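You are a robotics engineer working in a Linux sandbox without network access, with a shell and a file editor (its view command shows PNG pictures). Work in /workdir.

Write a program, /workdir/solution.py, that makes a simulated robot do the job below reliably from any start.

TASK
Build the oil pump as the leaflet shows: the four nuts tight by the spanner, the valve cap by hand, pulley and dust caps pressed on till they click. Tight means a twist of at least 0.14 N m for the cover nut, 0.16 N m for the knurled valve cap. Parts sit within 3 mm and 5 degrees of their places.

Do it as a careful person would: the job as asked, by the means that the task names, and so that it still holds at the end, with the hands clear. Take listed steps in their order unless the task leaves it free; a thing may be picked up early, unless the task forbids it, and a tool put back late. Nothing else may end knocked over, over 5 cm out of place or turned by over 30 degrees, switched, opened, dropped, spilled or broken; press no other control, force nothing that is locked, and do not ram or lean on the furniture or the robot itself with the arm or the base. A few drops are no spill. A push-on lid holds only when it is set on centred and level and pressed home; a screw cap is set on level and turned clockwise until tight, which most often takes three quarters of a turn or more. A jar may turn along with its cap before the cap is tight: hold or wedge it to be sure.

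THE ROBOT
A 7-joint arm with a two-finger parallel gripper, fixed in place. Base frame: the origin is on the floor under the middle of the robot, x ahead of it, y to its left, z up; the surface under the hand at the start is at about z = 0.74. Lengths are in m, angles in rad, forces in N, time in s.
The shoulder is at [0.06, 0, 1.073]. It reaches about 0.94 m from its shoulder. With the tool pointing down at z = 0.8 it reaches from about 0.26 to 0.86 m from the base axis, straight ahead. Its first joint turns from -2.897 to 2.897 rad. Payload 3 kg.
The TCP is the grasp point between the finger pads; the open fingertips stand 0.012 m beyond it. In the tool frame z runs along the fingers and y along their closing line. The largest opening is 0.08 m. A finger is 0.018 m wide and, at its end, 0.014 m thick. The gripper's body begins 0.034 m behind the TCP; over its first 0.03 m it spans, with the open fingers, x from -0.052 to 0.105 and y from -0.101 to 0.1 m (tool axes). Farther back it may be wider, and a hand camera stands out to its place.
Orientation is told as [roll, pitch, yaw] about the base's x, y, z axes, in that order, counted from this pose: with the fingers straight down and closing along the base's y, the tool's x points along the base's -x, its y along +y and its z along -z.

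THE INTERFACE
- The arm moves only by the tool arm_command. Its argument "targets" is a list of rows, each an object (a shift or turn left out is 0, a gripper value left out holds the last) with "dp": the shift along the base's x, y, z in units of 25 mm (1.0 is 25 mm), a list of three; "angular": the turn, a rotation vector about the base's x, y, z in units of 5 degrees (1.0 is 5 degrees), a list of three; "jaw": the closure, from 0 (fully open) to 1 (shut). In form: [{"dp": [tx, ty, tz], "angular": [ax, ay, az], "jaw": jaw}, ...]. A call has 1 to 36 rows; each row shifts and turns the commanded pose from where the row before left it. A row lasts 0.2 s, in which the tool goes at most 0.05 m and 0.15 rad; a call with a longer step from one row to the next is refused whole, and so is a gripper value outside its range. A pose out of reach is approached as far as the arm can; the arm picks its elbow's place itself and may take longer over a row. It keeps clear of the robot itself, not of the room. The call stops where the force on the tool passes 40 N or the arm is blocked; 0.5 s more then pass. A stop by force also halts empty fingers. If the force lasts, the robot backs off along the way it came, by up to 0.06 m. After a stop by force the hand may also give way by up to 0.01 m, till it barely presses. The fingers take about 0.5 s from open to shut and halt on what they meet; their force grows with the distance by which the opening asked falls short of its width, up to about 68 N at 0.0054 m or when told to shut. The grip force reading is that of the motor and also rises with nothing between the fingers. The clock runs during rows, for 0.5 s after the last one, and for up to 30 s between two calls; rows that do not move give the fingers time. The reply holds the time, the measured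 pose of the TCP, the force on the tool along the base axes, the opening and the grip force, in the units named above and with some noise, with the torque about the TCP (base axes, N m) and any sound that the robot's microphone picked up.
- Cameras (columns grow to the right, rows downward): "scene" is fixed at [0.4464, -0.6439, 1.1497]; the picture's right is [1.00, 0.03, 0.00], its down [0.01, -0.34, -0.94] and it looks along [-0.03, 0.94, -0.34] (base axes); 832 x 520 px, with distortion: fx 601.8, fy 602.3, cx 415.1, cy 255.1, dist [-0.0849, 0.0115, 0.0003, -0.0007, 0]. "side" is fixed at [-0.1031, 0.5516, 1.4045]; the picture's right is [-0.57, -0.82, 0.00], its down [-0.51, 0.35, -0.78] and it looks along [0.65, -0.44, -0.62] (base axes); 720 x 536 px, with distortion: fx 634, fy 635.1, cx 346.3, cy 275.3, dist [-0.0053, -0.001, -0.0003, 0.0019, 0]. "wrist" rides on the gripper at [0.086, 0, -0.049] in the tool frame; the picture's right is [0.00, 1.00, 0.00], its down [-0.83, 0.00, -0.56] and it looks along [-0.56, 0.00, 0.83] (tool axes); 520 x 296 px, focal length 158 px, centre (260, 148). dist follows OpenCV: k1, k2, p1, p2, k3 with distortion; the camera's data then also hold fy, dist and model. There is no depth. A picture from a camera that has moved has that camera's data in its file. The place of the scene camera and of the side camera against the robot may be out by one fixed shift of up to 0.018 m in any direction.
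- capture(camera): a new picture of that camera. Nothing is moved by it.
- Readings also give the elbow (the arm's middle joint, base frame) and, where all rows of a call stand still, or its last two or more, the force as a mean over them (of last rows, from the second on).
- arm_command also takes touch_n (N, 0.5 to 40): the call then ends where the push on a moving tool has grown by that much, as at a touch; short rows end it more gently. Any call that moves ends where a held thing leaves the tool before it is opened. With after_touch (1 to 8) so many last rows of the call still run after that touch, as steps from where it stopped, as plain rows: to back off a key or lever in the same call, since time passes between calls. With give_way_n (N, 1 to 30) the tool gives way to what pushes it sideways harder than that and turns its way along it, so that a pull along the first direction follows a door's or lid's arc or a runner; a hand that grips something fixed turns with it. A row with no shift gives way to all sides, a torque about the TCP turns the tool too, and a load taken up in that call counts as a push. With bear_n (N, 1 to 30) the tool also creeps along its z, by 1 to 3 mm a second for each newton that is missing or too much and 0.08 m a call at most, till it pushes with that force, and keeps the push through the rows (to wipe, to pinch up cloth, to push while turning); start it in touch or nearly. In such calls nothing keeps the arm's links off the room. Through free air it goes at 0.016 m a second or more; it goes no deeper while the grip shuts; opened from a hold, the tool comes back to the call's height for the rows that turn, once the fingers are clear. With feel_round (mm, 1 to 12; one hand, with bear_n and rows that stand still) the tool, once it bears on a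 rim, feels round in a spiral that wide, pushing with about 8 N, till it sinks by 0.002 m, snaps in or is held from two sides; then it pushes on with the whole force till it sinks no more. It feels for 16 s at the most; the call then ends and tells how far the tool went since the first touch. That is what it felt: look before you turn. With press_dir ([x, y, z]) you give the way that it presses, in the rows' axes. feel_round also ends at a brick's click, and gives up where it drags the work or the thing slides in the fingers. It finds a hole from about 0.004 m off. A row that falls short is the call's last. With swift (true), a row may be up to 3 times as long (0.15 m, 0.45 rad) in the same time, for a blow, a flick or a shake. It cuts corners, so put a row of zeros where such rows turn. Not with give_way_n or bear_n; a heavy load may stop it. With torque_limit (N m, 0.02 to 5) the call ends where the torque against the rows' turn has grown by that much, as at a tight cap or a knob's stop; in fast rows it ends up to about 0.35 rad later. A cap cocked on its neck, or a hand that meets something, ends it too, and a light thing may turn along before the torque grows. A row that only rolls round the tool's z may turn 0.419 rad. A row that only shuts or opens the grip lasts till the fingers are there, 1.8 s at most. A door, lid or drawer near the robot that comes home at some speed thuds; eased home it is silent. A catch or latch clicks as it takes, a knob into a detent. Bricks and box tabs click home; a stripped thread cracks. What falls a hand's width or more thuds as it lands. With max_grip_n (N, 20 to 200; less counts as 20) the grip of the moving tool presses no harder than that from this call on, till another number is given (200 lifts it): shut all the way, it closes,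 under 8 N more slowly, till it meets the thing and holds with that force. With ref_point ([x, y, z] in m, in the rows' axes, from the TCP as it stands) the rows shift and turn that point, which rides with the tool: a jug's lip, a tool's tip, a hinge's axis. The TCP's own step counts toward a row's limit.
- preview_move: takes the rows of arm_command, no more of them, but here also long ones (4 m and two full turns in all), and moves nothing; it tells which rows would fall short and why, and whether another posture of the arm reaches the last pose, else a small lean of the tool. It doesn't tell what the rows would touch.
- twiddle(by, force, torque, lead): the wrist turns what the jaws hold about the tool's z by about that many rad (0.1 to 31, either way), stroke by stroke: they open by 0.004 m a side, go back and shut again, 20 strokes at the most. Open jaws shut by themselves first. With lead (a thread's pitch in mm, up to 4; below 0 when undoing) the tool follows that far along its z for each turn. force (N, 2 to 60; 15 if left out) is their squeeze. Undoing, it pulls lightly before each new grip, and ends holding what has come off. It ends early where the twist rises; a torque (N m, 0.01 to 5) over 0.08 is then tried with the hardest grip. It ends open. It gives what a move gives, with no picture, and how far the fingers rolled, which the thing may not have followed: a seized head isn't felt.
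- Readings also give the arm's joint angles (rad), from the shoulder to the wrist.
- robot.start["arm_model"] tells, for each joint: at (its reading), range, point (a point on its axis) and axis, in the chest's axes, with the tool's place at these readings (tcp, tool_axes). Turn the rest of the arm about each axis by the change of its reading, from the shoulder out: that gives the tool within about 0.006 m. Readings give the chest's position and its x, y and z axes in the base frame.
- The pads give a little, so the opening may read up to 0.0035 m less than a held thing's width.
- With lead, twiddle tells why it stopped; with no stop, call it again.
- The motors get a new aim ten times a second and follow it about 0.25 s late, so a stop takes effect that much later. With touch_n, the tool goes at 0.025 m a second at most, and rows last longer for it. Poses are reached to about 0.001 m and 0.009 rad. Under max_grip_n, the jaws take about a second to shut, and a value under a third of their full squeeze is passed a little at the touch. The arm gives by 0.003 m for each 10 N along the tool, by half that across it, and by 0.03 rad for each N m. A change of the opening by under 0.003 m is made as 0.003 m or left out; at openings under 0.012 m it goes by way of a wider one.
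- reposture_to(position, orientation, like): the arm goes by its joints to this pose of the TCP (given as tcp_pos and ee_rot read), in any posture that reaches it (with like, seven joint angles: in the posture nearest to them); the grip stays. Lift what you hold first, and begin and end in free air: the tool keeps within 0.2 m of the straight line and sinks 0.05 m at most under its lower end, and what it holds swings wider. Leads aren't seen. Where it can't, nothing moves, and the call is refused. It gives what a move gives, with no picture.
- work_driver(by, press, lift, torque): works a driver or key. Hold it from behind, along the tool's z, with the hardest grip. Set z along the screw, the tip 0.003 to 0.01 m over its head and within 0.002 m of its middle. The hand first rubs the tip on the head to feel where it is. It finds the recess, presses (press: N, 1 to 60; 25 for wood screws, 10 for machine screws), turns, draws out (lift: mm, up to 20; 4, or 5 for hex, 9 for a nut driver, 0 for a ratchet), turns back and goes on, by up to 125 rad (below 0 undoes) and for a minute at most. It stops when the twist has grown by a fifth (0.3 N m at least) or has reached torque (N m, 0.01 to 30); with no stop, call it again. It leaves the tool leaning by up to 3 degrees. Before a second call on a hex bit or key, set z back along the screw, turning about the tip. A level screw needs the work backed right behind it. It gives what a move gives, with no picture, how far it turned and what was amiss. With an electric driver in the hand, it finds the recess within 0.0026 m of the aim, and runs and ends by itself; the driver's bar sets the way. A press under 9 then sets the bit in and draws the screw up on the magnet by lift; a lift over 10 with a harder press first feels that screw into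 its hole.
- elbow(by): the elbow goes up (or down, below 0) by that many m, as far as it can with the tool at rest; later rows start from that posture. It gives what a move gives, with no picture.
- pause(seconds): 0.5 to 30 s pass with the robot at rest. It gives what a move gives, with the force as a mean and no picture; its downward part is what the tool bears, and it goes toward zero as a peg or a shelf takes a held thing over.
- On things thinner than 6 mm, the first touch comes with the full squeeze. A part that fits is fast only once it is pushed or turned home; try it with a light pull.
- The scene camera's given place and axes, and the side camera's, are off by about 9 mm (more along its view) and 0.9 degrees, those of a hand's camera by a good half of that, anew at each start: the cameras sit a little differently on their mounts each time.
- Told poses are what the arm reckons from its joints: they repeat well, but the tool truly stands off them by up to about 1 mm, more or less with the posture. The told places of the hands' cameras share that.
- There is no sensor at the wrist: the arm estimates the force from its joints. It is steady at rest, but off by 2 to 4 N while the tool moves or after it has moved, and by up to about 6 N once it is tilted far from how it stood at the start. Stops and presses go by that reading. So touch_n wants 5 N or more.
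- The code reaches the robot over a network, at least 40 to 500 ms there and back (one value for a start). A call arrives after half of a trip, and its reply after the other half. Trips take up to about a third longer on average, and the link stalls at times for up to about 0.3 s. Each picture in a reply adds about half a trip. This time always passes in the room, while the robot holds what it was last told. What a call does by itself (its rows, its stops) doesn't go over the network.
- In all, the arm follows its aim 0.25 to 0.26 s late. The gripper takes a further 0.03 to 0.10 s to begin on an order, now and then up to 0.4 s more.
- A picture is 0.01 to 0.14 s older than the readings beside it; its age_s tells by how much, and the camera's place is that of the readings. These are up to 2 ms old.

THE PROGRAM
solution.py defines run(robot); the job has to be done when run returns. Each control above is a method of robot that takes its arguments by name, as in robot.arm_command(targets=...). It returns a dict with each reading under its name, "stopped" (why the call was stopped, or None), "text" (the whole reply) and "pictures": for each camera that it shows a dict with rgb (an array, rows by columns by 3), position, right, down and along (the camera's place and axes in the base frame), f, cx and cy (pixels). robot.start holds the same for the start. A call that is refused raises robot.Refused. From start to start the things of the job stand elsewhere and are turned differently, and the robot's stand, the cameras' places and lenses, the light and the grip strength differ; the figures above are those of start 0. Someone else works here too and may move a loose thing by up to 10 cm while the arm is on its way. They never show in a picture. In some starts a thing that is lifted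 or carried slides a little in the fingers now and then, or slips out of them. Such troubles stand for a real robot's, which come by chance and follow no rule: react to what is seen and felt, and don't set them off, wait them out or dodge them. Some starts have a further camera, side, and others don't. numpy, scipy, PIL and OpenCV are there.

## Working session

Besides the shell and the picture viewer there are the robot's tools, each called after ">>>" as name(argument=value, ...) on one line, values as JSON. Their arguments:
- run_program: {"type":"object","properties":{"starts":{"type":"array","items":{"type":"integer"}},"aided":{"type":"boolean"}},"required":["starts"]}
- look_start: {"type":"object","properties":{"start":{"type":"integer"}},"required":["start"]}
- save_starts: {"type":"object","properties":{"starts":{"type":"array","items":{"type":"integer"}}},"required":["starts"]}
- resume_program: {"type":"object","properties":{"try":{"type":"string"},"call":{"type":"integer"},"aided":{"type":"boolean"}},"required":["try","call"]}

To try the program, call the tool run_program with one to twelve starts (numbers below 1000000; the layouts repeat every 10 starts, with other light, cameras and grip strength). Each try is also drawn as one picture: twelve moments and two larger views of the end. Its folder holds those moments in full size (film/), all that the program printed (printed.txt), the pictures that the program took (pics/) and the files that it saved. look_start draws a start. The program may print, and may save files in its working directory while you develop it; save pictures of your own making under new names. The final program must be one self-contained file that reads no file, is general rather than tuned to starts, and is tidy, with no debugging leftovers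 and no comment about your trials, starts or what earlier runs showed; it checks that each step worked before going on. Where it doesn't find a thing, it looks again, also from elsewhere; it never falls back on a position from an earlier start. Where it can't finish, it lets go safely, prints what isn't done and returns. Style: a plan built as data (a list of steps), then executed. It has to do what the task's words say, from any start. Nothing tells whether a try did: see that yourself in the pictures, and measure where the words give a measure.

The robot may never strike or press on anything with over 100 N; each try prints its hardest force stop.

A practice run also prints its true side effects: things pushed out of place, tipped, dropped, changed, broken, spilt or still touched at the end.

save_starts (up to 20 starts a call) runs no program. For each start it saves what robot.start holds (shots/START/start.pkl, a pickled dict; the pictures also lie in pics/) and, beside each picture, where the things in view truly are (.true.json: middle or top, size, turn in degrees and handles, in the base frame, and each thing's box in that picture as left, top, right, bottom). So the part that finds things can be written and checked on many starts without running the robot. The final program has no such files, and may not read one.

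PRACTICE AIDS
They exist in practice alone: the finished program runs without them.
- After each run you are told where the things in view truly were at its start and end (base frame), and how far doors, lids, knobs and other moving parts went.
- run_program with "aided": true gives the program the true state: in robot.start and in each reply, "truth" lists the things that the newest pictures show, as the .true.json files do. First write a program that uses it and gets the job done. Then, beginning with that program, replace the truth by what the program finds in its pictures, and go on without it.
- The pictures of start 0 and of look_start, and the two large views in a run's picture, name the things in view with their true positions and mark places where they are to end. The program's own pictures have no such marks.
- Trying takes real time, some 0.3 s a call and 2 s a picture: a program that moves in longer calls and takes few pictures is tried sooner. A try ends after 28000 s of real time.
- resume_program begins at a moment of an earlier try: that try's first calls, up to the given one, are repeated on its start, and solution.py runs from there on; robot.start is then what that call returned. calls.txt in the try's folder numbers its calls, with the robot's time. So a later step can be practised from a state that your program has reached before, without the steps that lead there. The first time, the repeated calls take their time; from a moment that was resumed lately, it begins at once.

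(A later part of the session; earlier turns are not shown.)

View /workdir/v/scene_0.png

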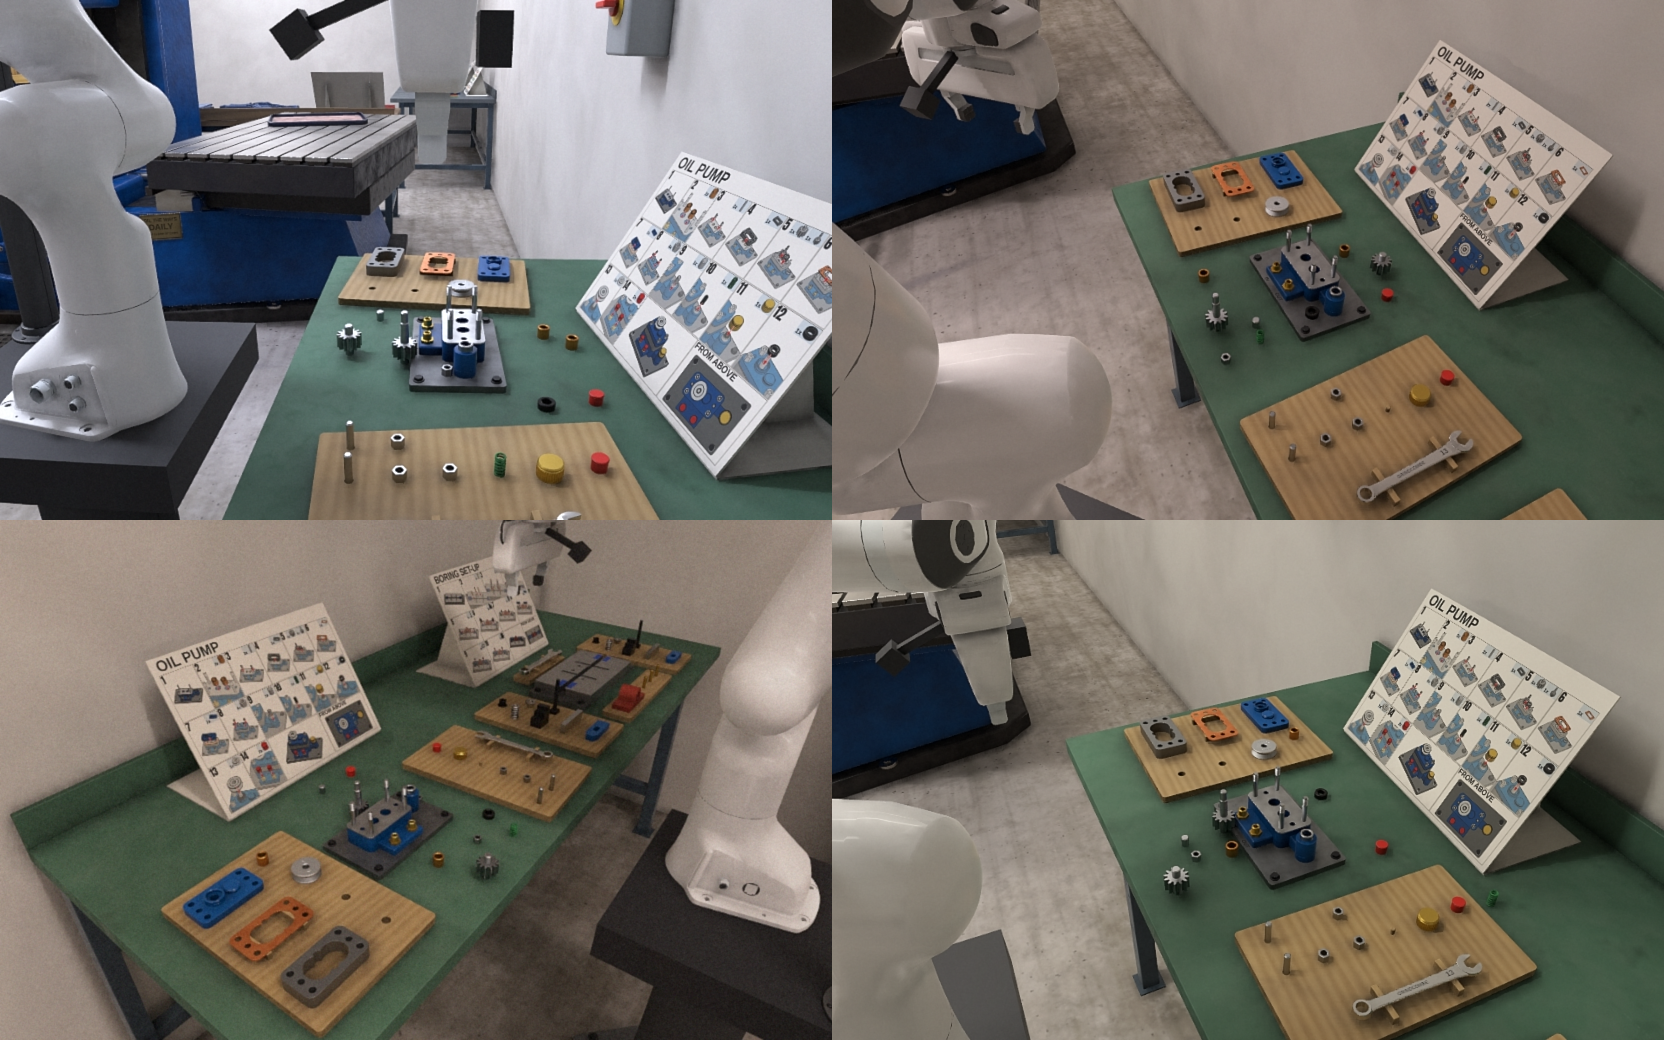

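View /workdir/v/scene_4.png

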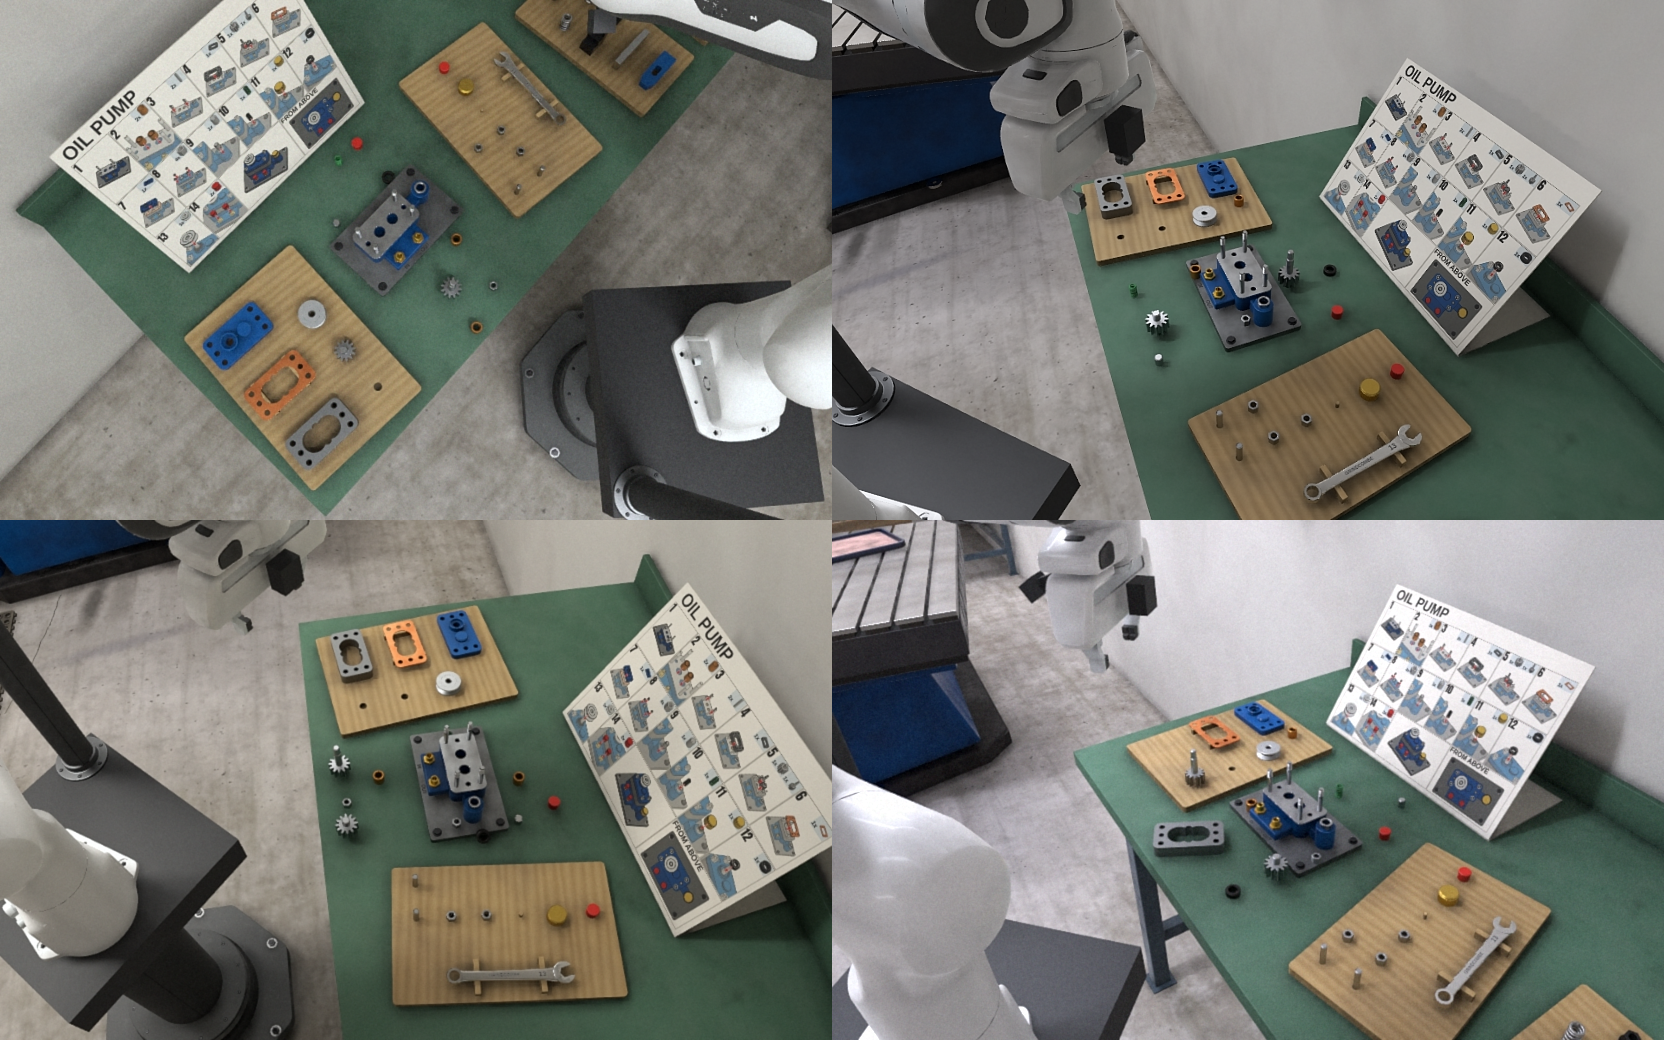

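```bash
cd /workdir; python3 -c "
import json,glob
for i in range(20):
    seen={}
    for c in ['scene','side','wrist']:
        for t in json.load(open(f'shots/{i}/pics/000_{c}.true.json'))['things']:
            seen[(t['name'],tuple(t['centre']))]=t
    print('start',i)
    if i<12:
      for k in sorted(seen):
        t=seen[k]; print('   ',t['name'],t['centre'],t['yaw'],t['tilt'],t['foot_top_z'], [x for x in t if x not in ('name','centre','size','yaw','tilt','foot_top_z','box')] or '')
" | head -150
```

```text
start 0
    bronze bush [0.61, 0.187, 0.749] 179.0 0 [0.74, 0.758] 
    bronze bush [0.646, 0.154, 0.749] -109.0 0 [0.74, 0.758] 
    copper gasket [0.452, 0.436, 0.767] -96.0 0 [0.766, 0.768] 
    cover nut [0.406, -0.099, 0.759] -85.0 0 [0.754, 0.765] 
    cover nut [0.411, -0.15, 0.759] -85.0 0 [0.754, 0.765] 
    cover nut [0.46, -0.146, 0.759] -85.0 0 [0.754, 0.765] 
    cover nut [0.462, 0.058, 0.755] 43.0 0 [0.75, 0.761] 
    dowel pin [0.356, -0.103, 0.765] -85.0 0 [0.744, 0.786] 
    dowel pin [0.361, -0.155, 0.765] -85.0 0 [0.744, 0.786] 
    gear chamber [0.353, 0.446, 0.764] -96.0 0 [0.754, 0.774] 
    long-shaft gear [0.404, 0.104, 0.779] -151.0 0 [0.74, 0.818] 
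    pump cover [0.557, 0.426, 0.764] -96.0 0 [0.754, 0.775] 
    shaft seal [0.582, -0.002, 0.745] -87.0 0 [0.74, 0.75] 
    short-shaft gear [0.325, 0.126, 0.763] 132.0 0 [0.74, 0.786] 
    valve piston [0.359, 0.238, 0.748] -173.0 0 [0.74, 0.756] 
    valve spring [0.51, -0.141, 0.765] -85.0 0 [0.754, 0.777] 
start 1
    bronze bush [0.559, 0.029, 0.749] 125.0 0 [0.74, 0.758] 
    bronze bush [0.706, -0.175, 0.749] 93.0 0 [0.74, 0.758] 
    copper gasket [0.815, 0.082, 0.767] -138.0 0 [0.766, 0.768] 
    cover nut [0.334, -0.245, 0.759] -131.0 0 [0.754, 0.765] 
    cover nut [0.371, -0.278, 0.759] -131.0 0 [0.754, 0.765] 
    cover nut [0.406, -0.239, 0.759] -131.0 0 [0.754, 0.765] 
    cover nut [0.416, -0.071, 0.745] 152.0 0 [0.74, 0.751] 
    dowel pin [0.296, -0.212, 0.765] -131.0 0 [0.744, 0.786] 
    dowel pin [0.331, -0.173, 0.765] -131.0 0 [0.744, 0.786] 
    gear chamber [0.748, 0.157, 0.764] -138.0 0 [0.754, 0.774] 
    long-shaft gear [0.468, -0.035, 0.779] 45.0 0 [0.74, 0.818] 
    pump cover [0.885, 0.004, 0.764] -138.0 0 [0.754, 0.775] 
    shaft seal [0.541, -0.165, 0.755] -139.0 0 [0.75, 0.76] 
    short-shaft gear [0.681, -0.243, 0.763] -40.0 0 [0.74, 0.786] 
    valve piston [0.496, -0.088, 0.748] -50.0 0 [0.74, 0.756] 
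    valve spring [0.469, -0.105, 0.751] -87.0 0 [0.74, 0.763] 
start 2
    bronze bush [0.415, 0.245, 0.749] 75.0 0 [0.74, 0.758] 
    bronze bush [0.623, 0.42, 0.763] -89.0 0 [0.754, 0.772] 
    copper gasket [0.499, 0.506, 0.767] -89.0 0 [0.766, 0.768] 
    cover nut [0.396, 0.161, 0.745] 112.0 0 [0.74, 0.751] 
    cover nut [0.41, -0.034, 0.759] -88.0 0 [0.754, 0.765] 
    cover nut [0.46, -0.032, 0.759] -88.0 0 [0.754, 0.765] 
    cover nut [0.535, 0.138, 0.755] -107.0 0 [0.75, 0.761] 
    dowel pin [0.358, 0.016, 0.765] -88.0 0 [0.744, 0.786] 
    dowel pin [0.36, -0.036, 0.765] -88.0 0 [0.744, 0.786] 
    gear chamber [0.399, 0.505, 0.764] -89.0 0 [0.754, 0.774] 
    long-shaft gear [0.594, 0.231, 0.779] 73.0 0 [0.74, 0.818] 
    pump cover [0.604, 0.507, 0.764] -89.0 0 [0.754, 0.775] 
    shaft seal [0.418, 0.089, 0.745] 160.0 0 [0.74, 0.75] 
    short-shaft gear [0.338, 0.225, 0.763] 140.0 0 [0.74, 0.786] 
    valve piston [0.705, 0.212, 0.748] 122.0 0 [0.74, 0.756] 
    valve spring [0.357, 0.11, 0.751] -161.0 0 [0.74, 0.763] 
start 3
    bronze bush [0.496, 0.221, 0.749] 92.0 0 [0.74, 0.758] 
    bronze bush [0.724, 0.442, 0.763] -91.0 0 [0.754, 0.772] 
    copper gasket [0.603, 0.531, 0.767] -91.0 0 [0.766, 0.768] 
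    cover nut [0.444, 0.233, 0.745] 113.0 0 [0.74, 0.751] 
    cover nut [0.511, -0.01, 0.759] -92.0 0 [0.754, 0.765] 
    cover nut [0.561, -0.012, 0.759] -92.0 0 [0.754, 0.765] 
    cover nut [0.563, 0.04, 0.759] -92.0 0 [0.754, 0.765] 
    dowel pin [0.461, -0.007, 0.765] -92.0 0 [0.744, 0.786] 
    dowel pin [0.463, 0.045, 0.765] -92.0 0 [0.744, 0.786] 
    gear chamber [0.503, 0.533, 0.764] -91.0 0 [0.754, 0.774] 
    long-shaft gear [0.506, 0.272, 0.779] -73.0 0 [0.74, 0.818] 
    pump cover [0.708, 0.529, 0.764] -91.0 0 [0.754, 0.775] 
    shaft seal [0.687, 0.284, 0.745] 22.0 0 [0.74, 0.75] 
    short-shaft gear [0.395, 0.182, 0.763] -58.0 0 [0.74, 0.786] 
    valve piston [0.441, 0.268, 0.748] -139.0 0 [0.74, 0.756] 
    valve spring [0.773, -0.024, 0.751] 66.0 0 [0.74, 0.763] 
start 4
    bronze bush [0.108, 0.412, 0.749] 50.0 0 [0.74, 0.758] 
    bronze bush [0.255, 0.436, 0.749] -83.0 0 [0.74, 0.758] 
    copper gasket [0.03, 0.725, 0.767] -50.0 0 [0.766, 0.768] 
    cover nut [0.176, 0.38, 0.745] -99.0 0 [0.74, 0.751] 
    cover nut [0.403, 0.318, 0.759] -53.0 0 [0.754, 0.765] 
    cover nut [0.412, 0.39, 0.759] -53.0 0 [0.754, 0.765] 
    cover nut [0.443, 0.348, 0.759] -53.0 0 [0.754, 0.765] 
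    dowel pin [0.332, 0.33, 0.765] -53.0 0 [0.744, 0.786] 
    dowel pin [0.363, 0.288, 0.765] -53.0 0 [0.744, 0.786] 
    gear chamber [-0.046, 0.66, 0.764] -50.0 0 [0.754, 0.774] 
    long-shaft gear [0.172, 0.45, 0.779] 105.0 0 [0.74, 0.818] 
    pump cover [0.11, 0.793, 0.764] -49.0 0 [0.754, 0.775] 
    shaft seal [0.371, 0.545, 0.745] -152.0 0 [0.74, 0.75] 
    short-shaft gear [0.079, 0.622, 0.767] -50.0 0 [0.744, 0.79] 
    valve piston [0.292, 0.634, 0.748] 5.0 0 [0.74, 0.756] 
    valve spring [0.403, 0.629, 0.751] 117.0 0 [0.74, 0.763] 
start 5
    bronze bush [0.152, 0.77, 0.763] -48.0 0 [0.754, 0.772] 
    bronze bush [0.162, 0.572, 0.759] -88.0 0 [0.75, 0.768] 
    copper gasket [0.003, 0.754, 0.767] -48.0 0 [0.766, 0.768] 
    cover nut [0.277, 0.512, 0.755] -53.0 0 [0.75, 0.761] 
    cover nut [0.347, 0.375, 0.759] -37.0 0 [0.754, 0.765] 
    cover nut [0.388, 0.344, 0.759] -37.0 0 [0.754, 0.765] 
    cover nut [0.418, 0.384, 0.759] -37.0 0 [0.754, 0.765] 
    dowel pin [0.317, 0.336, 0.765] -37.0 0 [0.744, 0.786] 
    dowel pin [0.358, 0.304, 0.765] -37.0 0 [0.744, 0.786] 
    gear chamber [-0.072, 0.687, 0.764] -48.0 0 [0.754, 0.774] 
    long-shaft gear [0.307, 0.621, 0.779] 53.0 0 [0.74, 0.818] 
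    pump cover [0.081, 0.823, 0.764] -48.0 0 [0.754, 0.775] 
    shaft seal [0.361, 0.678, 0.745] 26.0 0 [0.74, 0.75] 
    short-shaft gear [0.16, 0.449, 0.763] -35.0 0 [0.74, 0.786] 
    valve piston [0.19, 0.399, 0.748] 79.0 0 [0.74, 0.756] 
    valve spring [0.086, 0.5, 0.751] 56.0 0 [0.74, 0.763] 
start 6
    bronze bush [0.278, 0.429, 0.749] 39.0 0 [0.74, 0.758] 
    bronze bush [0.466, 0.557, 0.749] 88.0 180 [0.74, 0.758] 
    copper gasket [0.15, 0.679, 0.767] -39.0 0 [0.766, 0.768] 
    cover nut [0.264, 0.363, 0.745] -119.0 0 [0.74, 0.751] 
    cover nut [0.429, 0.429, 0.755] 150.0 0 [0.75, 0.761] 
    cover nut [0.507, 0.298, 0.759] -53.0 0 [0.754, 0.765] 
    cover nut [0.547, 0.328, 0.759] -53.0 0 [0.754, 0.765] 
    dowel pin [0.435, 0.31, 0.765] -53.0 0 [0.744, 0.786] 
    dowel pin [0.466, 0.268, 0.765] -53.0 0 [0.744, 0.786] 
    gear chamber [0.087, 0.601, 0.764] -39.0 0 [0.754, 0.774] 
    long-shaft gear [0.219, 0.403, 0.779] -172.0 0 [0.74, 0.818] 
    pump cover [0.216, 0.76, 0.764] -39.0 0 [0.754, 0.775] 
    shaft seal [0.474, 0.436, 0.751] -117.0 45 [0.737, 0.764] 
    short-shaft gear [0.297, 0.324, 0.763] 134.0 0 [0.74, 0.786] 
    valve piston [0.503, 0.492, 0.748] -94.0 0 [0.74, 0.756] 
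    valve spring [0.332, 0.553, 0.761] -137.0 0 [0.75, 0.773] 
start 7
    bronze bush [0.243, 0.513, 0.759] -160.0 0 [0.75, 0.768] 
    bronze bush [0.27, 0.743, 0.763] -43.0 0 [0.754, 0.772] 
    copper gasket [0.123, 0.712, 0.767] -43.0 0 [0.766, 0.768] 
    cover nut [0.363, 0.416, 0.755] 29.0 0 [0.75, 0.761] 
    cover nut [0.423, 0.278, 0.759] -32.0 0 [0.754, 0.765] 
    cover nut [0.467, 0.25, 0.759] -32.0 0 [0.754, 0.765] 
    cover nut [0.494, 0.292, 0.759] -32.0 0 [0.754, 0.765] 
    dowel pin [0.397, 0.235, 0.765] -32.0 0 [0.744, 0.786] 
    dowel pin [0.441, 0.208, 0.765] -32.0 0 [0.744, 0.786] 
    gear chamber [0.163, 0.424, 0.75] 17.0 0 [0.74, 0.76] 
    long-shaft gear [0.132, 0.561, 0.783] -43.0 0 [0.744, 0.822] 
    pump cover [0.194, 0.789, 0.764] -43.0 0 [0.754, 0.775] 
    shaft seal [0.257, 0.335, 0.745] -35.0 0 [0.74, 0.75] 
    short-shaft gear [0.31, 0.378, 0.763] 168.0 0 [0.74, 0.786] 
    valve piston [0.483, 0.588, 0.748] 61.0 0 [0.74, 0.756] 
    valve spring [0.378, 0.594, 0.751] -134.0 0 [0.74, 0.763] 
start 8
    bronze bush [-0.001, 0.44, 0.749] 105.0 0 [0.74, 0.758] 
    bronze bush [0.308, 0.495, 0.759] 64.0 0 [0.75, 0.768] 
    copper gasket [0.016, 0.723, 0.767] -43.0 0 [0.766, 0.768] 
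    cover nut [0.154, 0.354, 0.745] -91.0 0 [0.74, 0.751] 
    cover nut [0.248, 0.447, 0.755] -85.0 0 [0.75, 0.761] 
    cover nut [0.377, 0.303, 0.759] -46.0 0 [0.754, 0.765] 
    cover nut [0.413, 0.338, 0.759] -46.0 0 [0.754, 0.765] 
    dowel pin [0.304, 0.306, 0.765] -46.0 0 [0.744, 0.786] 
    dowel pin [0.34, 0.269, 0.765] -46.0 0 [0.744, 0.786] 
    gear chamber [-0.052, 0.65, 0.764] -43.0 0 [0.754, 0.774] 
    long-shaft gear [0.185, 0.457, 0.779] -79.0 0 [0.74, 0.818] 
    pump cover [0.088, 0.799, 0.764] -43.0 0 [0.754, 0.775] 
    shaft seal [0.21, 0.357, 0.745] 126.0 0 [0.74, 0.75] 
```

View /workdir/v/scene_8.png

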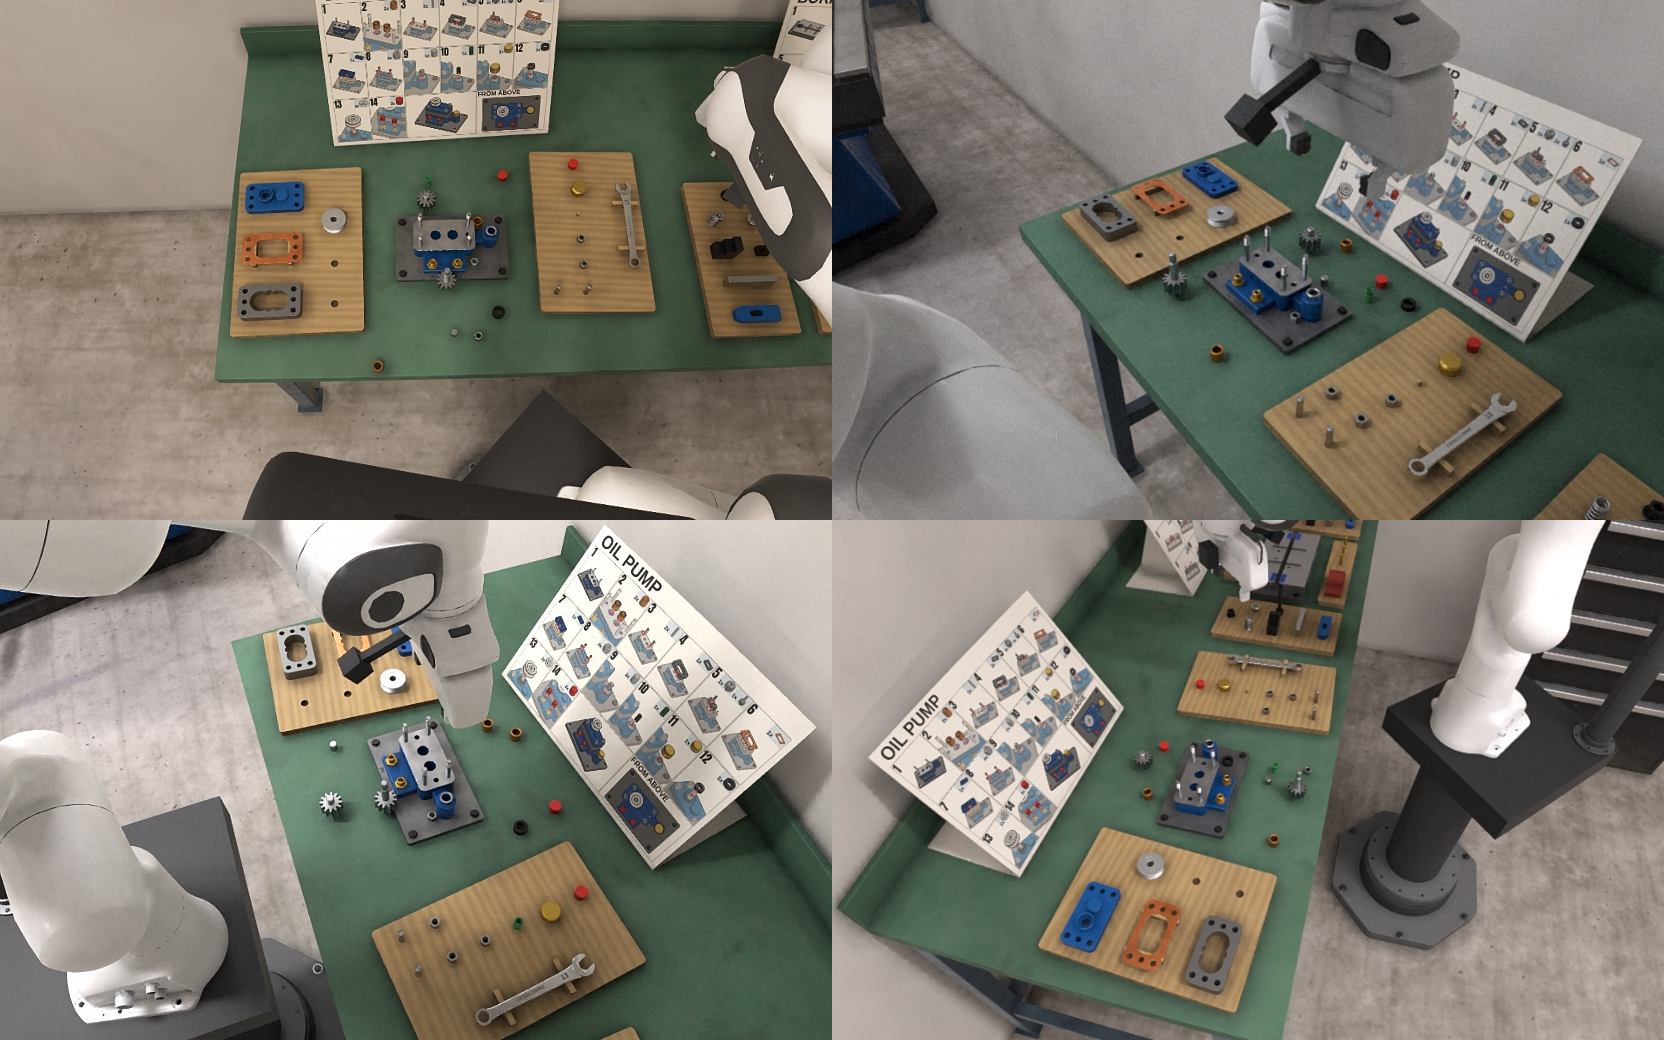

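```bash
cd /workdir; python3 -c "
import cv2, numpy as np
im=cv2.imread('shots/0/pics/000_scene.png')
src=np.float32([[682,152],[900,232],[717,478],[575,312]])
im=cv2.imread('shots/10/pics/000_scene.png')
src=np.float32([[605,5],[816,207],[653,347],[502,153]])
dst=np.float32([[0,0],[1400,0],[1400,1000],[0,1000]])
H=cv2.getPerspectiveTransform(src,dst)
cv2.imwrite('v/leaf.png',cv2.warpPerspective(im,H,(1400,1000),flags=cv2.INTER_CUBIC))
"
```

```text
(no output)
```

View /workdir/v/leaf.png

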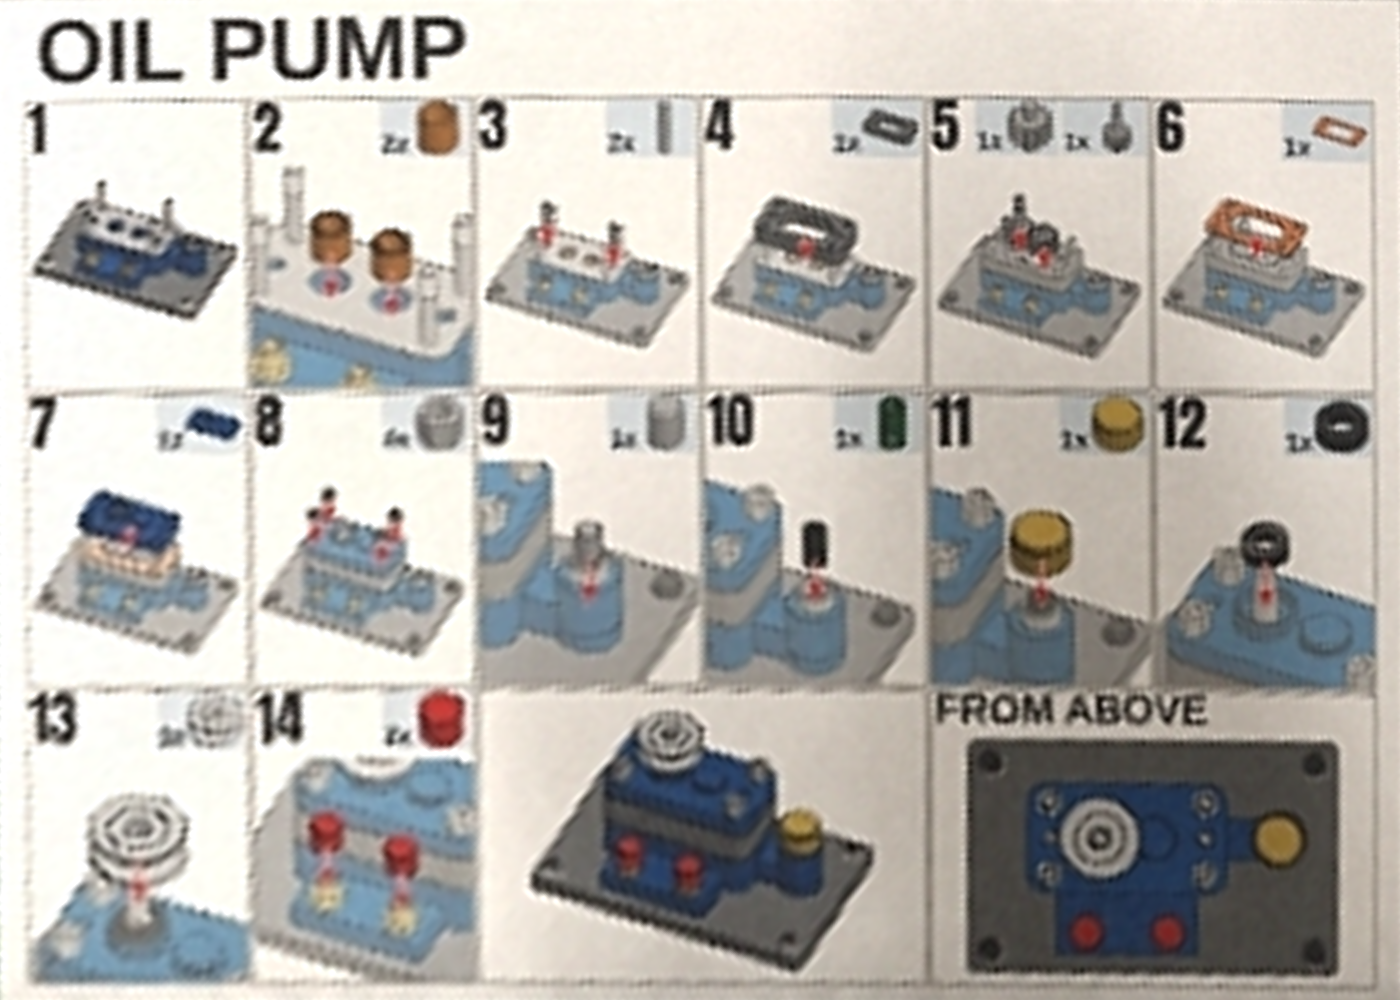

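>>> look_start(start=6)

```text
t: 0.0
tcp_pos: [0.1603, 0.3943, 1.0985]
ee_rot: [0.0, 0.0, 0.0]
contact_force: [0.0, 0.0, 0.0]
torque: [0.0, 0.0, 0.0]
gripper_width: 0.08
finger_force: 0.0
joint angles: [1.304, -0.452, 0.016, 2.461, 0.007, 1.134, 1.316]
elbow: [0.042, -0.0609, 1.3931]
chest position: [-0.0001, -0.0, 1.073]
chest axes: [[1.0, 0.0, 0.0], [0.0, 1.0, 0.0], [0.0, 0.0, 1.0]]
pictures: runs/002_start6/pics/000_scene.png, runs/002_start6/pics/000_wrist.png, runs/002_start6/pics/000_side.png
```

View /workdir/runs/002_start6/pics/000_scene.png

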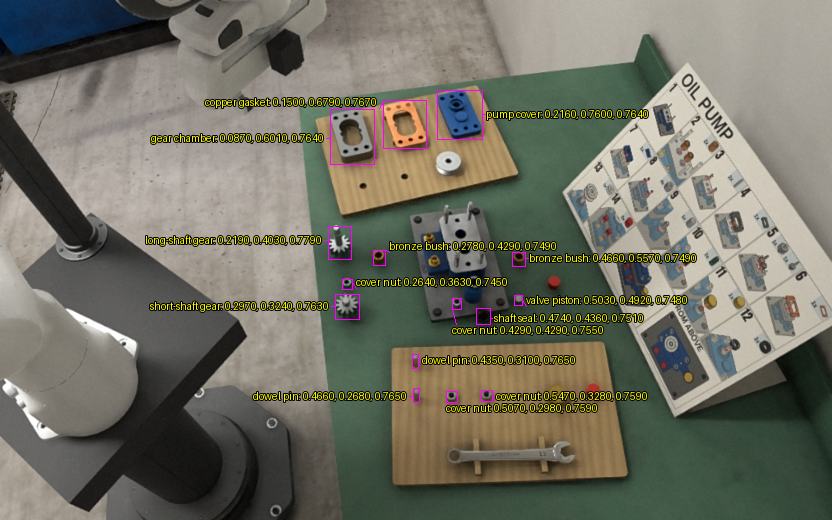

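```bash
cd /workdir; ls -R runs; python3 -c "
import json,glob
for i in list(range(8,20)):
    seen={}
    for c in ['scene','side','wrist']:
        for t in json.load(open(f'shots/{i}/pics/000_{c}.true.json'))['things']:
            seen[(t['name'],tuple(t['centre']))]=t
    print('start',i, '; '.join(f\"{t['name'].split()[-1][:5]} {t['centre']} {int(t['yaw'])}\"+(' TILT %d'%t['tilt'] if t['tilt'] else '') for k,t in sorted(seen.items()) if i<10 or t['tilt'] or t['name'] in('pump cover','gear chamber')))
"
```

```text
runs:
002_start6

runs/002_start6:
pics

runs/002_start6/pics:
000_scene.json
000_scene.png
000_side.json
000_side.png
000_wrist.json
000_wrist.png
start 8 bush [-0.001, 0.44, 0.749] 105; bush [0.308, 0.495, 0.759] 64; gaske [0.016, 0.723, 0.767] -43; nut [0.154, 0.354, 0.745] -91; nut [0.248, 0.447, 0.755] -85; nut [0.377, 0.303, 0.759] -46; nut [0.413, 0.338, 0.759] -46; pin [0.304, 0.306, 0.765] -46; pin [0.34, 0.269, 0.765] -46; chamb [-0.052, 0.65, 0.764] -43; gear [0.185, 0.457, 0.779] -79; cover [0.088, 0.799, 0.764] -43; seal [0.21, 0.357, 0.745] 126; gear [0.275, 0.59, 0.763] 28; pisto [0.13, 0.387, 0.748] -134; sprin [0.313, 0.621, 0.751] -31
start 9 bush [0.389, 0.233, 0.749] -171; bush [0.687, 0.3, 0.749] 175; gaske [0.515, 0.583, 0.767] -90; nut [0.455, 0.035, 0.759] -91; nut [0.456, 0.087, 0.759] -91; nut [0.505, 0.034, 0.759] -91; nut [0.51, 0.218, 0.755] -34; pin [0.405, 0.036, 0.765] -91; pin [0.406, 0.088, 0.765] -91; chamb [0.415, 0.583, 0.764] -90; gear [0.414, 0.373, 0.779] 52; cover [0.62, 0.583, 0.764] -90; seal [0.665, 0.148, 0.745] -20; gear [0.639, 0.333, 0.763] 90; pisto [0.602, 0.258, 0.748] -141; sprin [0.629, 0.193, 0.751] -175
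start 10 chamb [0.353, 0.446, 0.764] -96; cover [0.557, 0.426, 0.764] -96
start 11 chamb [0.748, 0.157, 0.764] -138; cover [0.885, 0.004, 0.764] -138
start 12 chamb [0.399, 0.505, 0.764] -89; cover [0.604, 0.507, 0.764] -89
start 13 chamb [0.503, 0.533, 0.764] -91; cover [0.708, 0.529, 0.764] -91
start 14 chamb [-0.046, 0.66, 0.764] -50; cover [0.11, 0.793, 0.764] -49
start 15 chamb [-0.072, 0.687, 0.764] -48; cover [0.081, 0.823, 0.764] -48
start 16 bush [0.466, 0.557, 0.749] 88 TILT 180; chamb [0.088, 0.601, 0.764] -39; cover [0.216, 0.76, 0.764] -39; seal [0.474, 0.436, 0.751] -117 TILT 45
start 17 chamb [0.163, 0.424, 0.75] 17; cover [0.194, 0.789, 0.764] -43
start 18 chamb [-0.052, 0.65, 0.764] -43; cover [0.088, 0.799, 0.764] -43
start 19 chamb [0.415, 0.583, 0.764] -90; cover [0.62, 0.583, 0.764] -90
```

```bash
cd /workdir; cat > solution.py <<'EOF'
import numpy as np, pickle, time, os, sys
from scipy.spatial.transform import Rotation as Rot
R0=np.diag([-1.,1,-1])
def run(robot):
    print(os.getcwd(), os.cpu_count(), [a for a in dir(robot) if not a.startswith('_')])
    st={'r':robot.start}
    log=[]
    def show(r):
        print({k:v for k,v in r.items() if k not in('pictures','text','truth','arm_model')}, list(r.get('pictures',{})))
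    def move(p,rpy,jaw=None):
        r=st['r']
        p0=np.array(r['tcp_pos']); Ra=Rot.from_euler('xyz',r['ee_rot']); Rb=Rot.from_euler('xyz',rpy)
        d=np.array(p)-p0; w=(Rb*Ra.inv()).as_rotvec()
        n=int(max(1,np.ceil(np.linalg.norm(d)/0.04),np.ceil(np.linalg.norm(w)/0.13)))
        row={'dp':list(d/n/0.025),'angular':list(w/n/np.radians(5))}
        if jaw is not None: row['jaw']=jaw
        t=time.time()
        st['r']=robot.arm_command(targets=[row]*n)
        print('move',n,time.time()-t)
        show(st['r'])
    def snap(tag):
        t=time.time()
        r=robot.capture(camera='wrist')
        print('cap',time.time()-t); show(r)
        log.append((tag,{k:v for k,v in r.items()}))
        st['r']=r
    print(robot.start.get('truth'))
    move([0.50,0.13,1.0],[0,0,0]); print(st['r']['text']); snap('a'); print(st['r']['text'])
    move([0.50,0.13,0.92],[0,0,0]); snap('b')
    move([0.50,0.13,0.86],[0,0,0]); snap('c')
    move([0.56,0.13,0.90],[0,0.55,0]); snap('d')
    move([0.48,0.15,0.87],[0,0,1.2]); snap('e')
    move([0.48,0.10,0.87],[0,0,-1.5]); snap('f')
    move([0.48,0.43,0.87],[0,0,0]); snap('g')
    pickle.dump(log,open('log.pkl','wb'))
EOF
```

```text
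(no output)
```

>>> run_program(starts=[0], aided=true)

```text
start 0: the program crashed; ended at 3 s after 2 calls; force stops 0; side effects: none; picture: runs/003_start0/film.png
truly, at the start (base frame, m): bronze bush middle [0.61, 0.187, 0.749], turned 179.0 degrees; dowel pin middle [0.356, -0.103, 0.765], turned -85.0 degrees; bronze bush middle [0.646, 0.154, 0.749], turned -109.0 degrees; dowel pin middle [0.361, -0.155, 0.765], turned -85.0 degrees; shaft seal middle [0.582, -0.002, 0.745], turned -87.0 degrees; gear chamber middle [0.353, 0.446, 0.764], turned -96.0 degrees; copper gasket middle [0.452, 0.436, 0.767], turned -96.0 degrees; pump cover middle [0.557, 0.426, 0.764], turned -96.0 degrees; long-shaft gear middle [0.404, 0.104, 0.779], turned -151.0 degrees; short-shaft gear middle [0.325, 0.126, 0.763], turned 132.0 degrees; valve piston middle [0.359, 0.238, 0.748], turned -173.0 degrees; valve spring middle [0.51, -0.141, 0.765], turned -85.0 degrees; cover nut middle [0.406, -0.099, 0.759], turned -85.0 degrees; cover nut middle [0.411, -0.15, 0.759], turned -85.0 degrees; cover nut middle [0.462, 0.058, 0.755], turned 43.0 degrees; cover nut middle [0.46, -0.146, 0.759], turned -85.0 degrees
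truly, at the end (base frame, m): bronze bush middle [0.61, 0.187, 0.749], turned 179.0 degrees; dowel pin middle [0.356, -0.103, 0.765], turned -85.0 degrees; bronze bush middle [0.646, 0.154, 0.749], turned -109.0 degrees; dowel pin middle [0.361, -0.155, 0.765], turned -85.0 degrees; shaft seal middle [0.582, -0.002, 0.745], turned -87.0 degrees; gear chamber middle [0.353, 0.446, 0.764], turned -96.0 degrees; copper gasket middle [0.452, 0.436, 0.767], turned -96.0 degrees; pump cover middle [0.557, 0.426, 0.764], turned -96.0 degrees; long-shaft gear middle [0.404, 0.104, 0.779], turned -151.0 degrees; short-shaft gear middle [0.325, 0.126, 0.763], turned 132.0 degrees; valve piston middle [0.359, 0.238, 0.748], turned -173.0 degrees; valve spring middle [0.51, -0.141, 0.765], turned -85.0 degrees; cover nut middle [0.406, -0.099, 0.759], turned -85.0 degrees; cover nut middle [0.411, -0.15, 0.759], turned -85.0 degrees; cover nut middle [0.462, 0.058, 0.755], turned 43.0 degrees; cover nut middle [0.46, -0.146, 0.759], turned -85.0 degrees
aw': 132.0, 'tilt': 0, 'foot_top_z': [0.74, 0.786]}, {'name': 'valve piston', 'centre': [0.359, 0.238, 0.748], 'size': [0.012, 0.012, 0.016], 'yaw': -173.0, 'tilt': 0, 'foot_top_z': [0.74, 0.756]}, {'name': 'valve spring', 'centre': [0.51, -0.141, 0.765], 'size': [0.012, 0.012, 0.023], 'yaw': -85.0, 'tilt': 0, 'foot_top_z': [0.754, 0.777]}, {'name': 'cover nut', 'centre': [0.406, -0.099, 0.759], 'size': [0.013, 0.015, 0.011], 'yaw': -85.0, 'tilt': 0, 'foot_top_z': [0.754, 0.765]}, {'name': 'cover nut', 'centre': [0.411, -0.15, 0.759], 'size': [0.013, 0.015, 0.011], 'yaw': -85.0, 'tilt': 0, 'foot_top_z': [0.754, 0.765]}, {'name': 'cover nut', 'centre': [0.462, 0.058, 0.755], 'size': [0.013, 0.015, 0.011], 'yaw': 43.0, 'tilt': 0,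 'foot_top_z': [0.75, 0.761]}, {'name': 'cover nut', 'centre': [0.46, -0.146, 0.759], 'size': [0.013, 0.015, 0.011], 'yaw': -85.0, 'tilt': 0, 'foot_top_z': [0.754, 0.765]}]
move 9 2.6592202186584473
{'stopped': None, 't': 2.4, 'tcp_pos': [0.5002, 0.131, 0.9998], 'ee_rot': [-0.003, 0.002, 0.0], 'contact_force': [-0.2, 0.1, 1.6], 'torque': [0.03, -0.15, 0.0], 'gripper_width': 0.08, 'finger_force': 0.0, 'joint angles': [0.115, -0.169, 0.173, 2.457, 0.035, 0.853, 0.264], 'elbow': [0.0849, 0.017, 1.3978], "joints allow a turn about the tool's z of": [1.92, -4.014], 'chest position': [-0.0002, 0.0002, 1.0731], 'chest axes': [[1.0, 0.0001, 0.0], [-0.0001, 1.0, -0.0001], [0.0, 0.0001, 1.0]]} []
t: 2.4
tcp_pos: [0.5002, 0.131, 0.9998]
ee_rot: [-0.003, 0.002, 0.0]
contact_force: [-0.2, 0.1, 1.6]
torque: [0.03, -0.15, 0.0]
gripper_width: 0.08
finger_force: 0.0
joint angles: [0.115, -0.169, 0.173, 2.457, 0.035, 0.853, 0.264]
elbow: [0.0849, 0.017, 1.3978]
joints allow a turn about the tool's z of: [1.92, -4.014]
chest position: [-0.0002, 0.0002, 1.0731]
chest axes: [[1.0, 0.0001, 0.0], [-0.0001, 1.0, -0.0001], [0.0, 0.0001, 1.0]]
cap 0.6574215888977051
{'stopped': None, 'taken': ''} ['wrist']
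taken
Traceback (most recent call last):
  File "solution.py", line 29, in run
    move([0.50,0.13,0.92],[0,0,0]); snap('b')
    ~~~~^^^^^^^^^^^^^^^^^^^^^^^^^^
  File "solution.py", line 12, in move
    p0=np.array(r['tcp_pos']); Ra=Rot.from_euler('xyz',r['ee_rot']); Rb=Rot.from_euler('xyz',rpy)
                ~^^^^^^^^^^^
KeyError: 'tcp_pos'
```

```bash
cd /workdir; head -c 600 runs/003_start0/printed.txt; ls -R runs/003_start0; cat runs/003_start0/calls.txt | cut -c1-300; cat > solution.py <<'EOF'
import numpy as np, pickle, time, os, sys
from scipy.spatial.transform import Rotation as Rot
R0=np.diag([-1.,1,-1])
def run(robot):
    st={'r':robot.start}
    log=[]
    def move(p,rpy,jaw=None):
        r=st['r']
        p0=np.array(r['tcp_pos']); Ra=Rot.from_euler('xyz',r['ee_rot']); Rb=Rot.from_euler('xyz',rpy)
        d=np.array(p)-p0; w=(Rb*Ra.inv()).as_rotvec()
        n=int(max(1,np.ceil(np.linalg.norm(d)/0.04),np.ceil(np.linalg.norm(w)/0.13)))
        row={'dp':list(d/n/0.025),'angular':list(w/n/np.radians(5))}
        if jaw is not None: row['jaw']=jaw
        t=time.time()
        st['r']=r=robot.arm_command(targets=[row]*n+[{}])
        print('move',n,round(time.time()-t,2),r['t'],r['stopped'],np.round(np.array(r['tcp_pos'])-p,4),np.round(np.array(r['ee_rot'])-rpy,3),r['contact_force'])
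    def snap(tag):
        t=time.time()
        st['r']=robot.pause(seconds=0.5)
        r=robot.capture(camera='wrist')
        log.append((tag,st['r'],r['pictures']['wrist']))
    move([0.50,0.13,1.0],[0,0,0]); snap('a')
    move([0.50,0.13,0.92],[0,0,0]); snap('b')
    move([0.50,0.13,0.86],[0,0,0]); snap('c')
    move([0.56,0.13,0.90],[0,0.55,0]); snap('d')
    move([0.56,0.13,0.85],[0,0.55,0]); snap('d2')
    move([0.48,0.15,0.87],[0,0,1.2]); snap('e')
    move([0.48,0.10,0.87],[0,0,-1.5]); snap('f')
    move([0.48,0.06,0.85],[0,0,-1.5]); snap('f2')
    move([0.48,0.06,0.85],[0,0,1.5]); snap('f3')
    move([0.48,0.13,0.88],[0,0,0]); 
    move([0.48,0.43,0.87],[0,0,0]); snap('g')
    for x,y in [(0.353,0.446),(0.452,0.436),(0.557,0.426),(0.50,0.33)]:
        move([x+0.04,y,0.81],[0,0,0]); snap('h')
    move([0.48,0.33,0.9],[0,0,0]); 
    move([0.48,-0.15,0.9],[0,0,0]); snap('i')
    for x,y in [(0.39,-0.13),(0.53,-0.14),(0.44,-0.24),(0.56,-0.23)]:
        move([x+0.04,y,0.81],[0,0,0]); snap('j')
    pickle.dump(log,open('log.pkl','wb'))
EOF
```

```text
/workdir/runs/003_start0 2 ['Refused', 'start']
[{'name': 'bronze bush', 'centre': [0.61, 0.187, 0.749], 'size': [0.018, 0.018, 0.018], 'yaw': 179.0, 'tilt': 0, 'foot_top_z': [0.74, 0.758]}, {'name': 'dowel pin', 'centre': [0.356, -0.103, 0.765], 'size': [0.008, 0.008, 0.042], 'yaw': -85.0, 'tilt': 0, 'foot_top_z': [0.744, 0.786]}, {'name': 'bronze bush', 'centre': [0.646, 0.154, 0.749], 'size': [0.018, 0.018, 0.018], 'yaw': -109.0, 'tilt': 0, 'foot_top_z': [0.74, 0.758]}, {'name': 'dowel pin', 'centre': [0.361, -0.155, 0.765], 'size': [0.008, 0.008, 0.042], 'yaw': -85.0, 'tilt': 0, 'foot_top_runs/003_start0:
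calls.txt
film
film.png
pics
printed.txt
solution.py

runs/003_start0/film:
00_0s.png
01_0s.png
02_0s.png
03_0s.png
04_0s.png
05_0s.png
06_3s.png
07_3s.png
08_3s.png
09_3s.png
10_3s.png
11_3s.png

runs/003_start0/pics:
000_scene.json
000_scene.png
000_side.json
000_side.png
000_wrist.json
000_wrist.png
002_wrist.json
002_wrist.png
1 2.4 s arm_command
2 2.5 s capture
```

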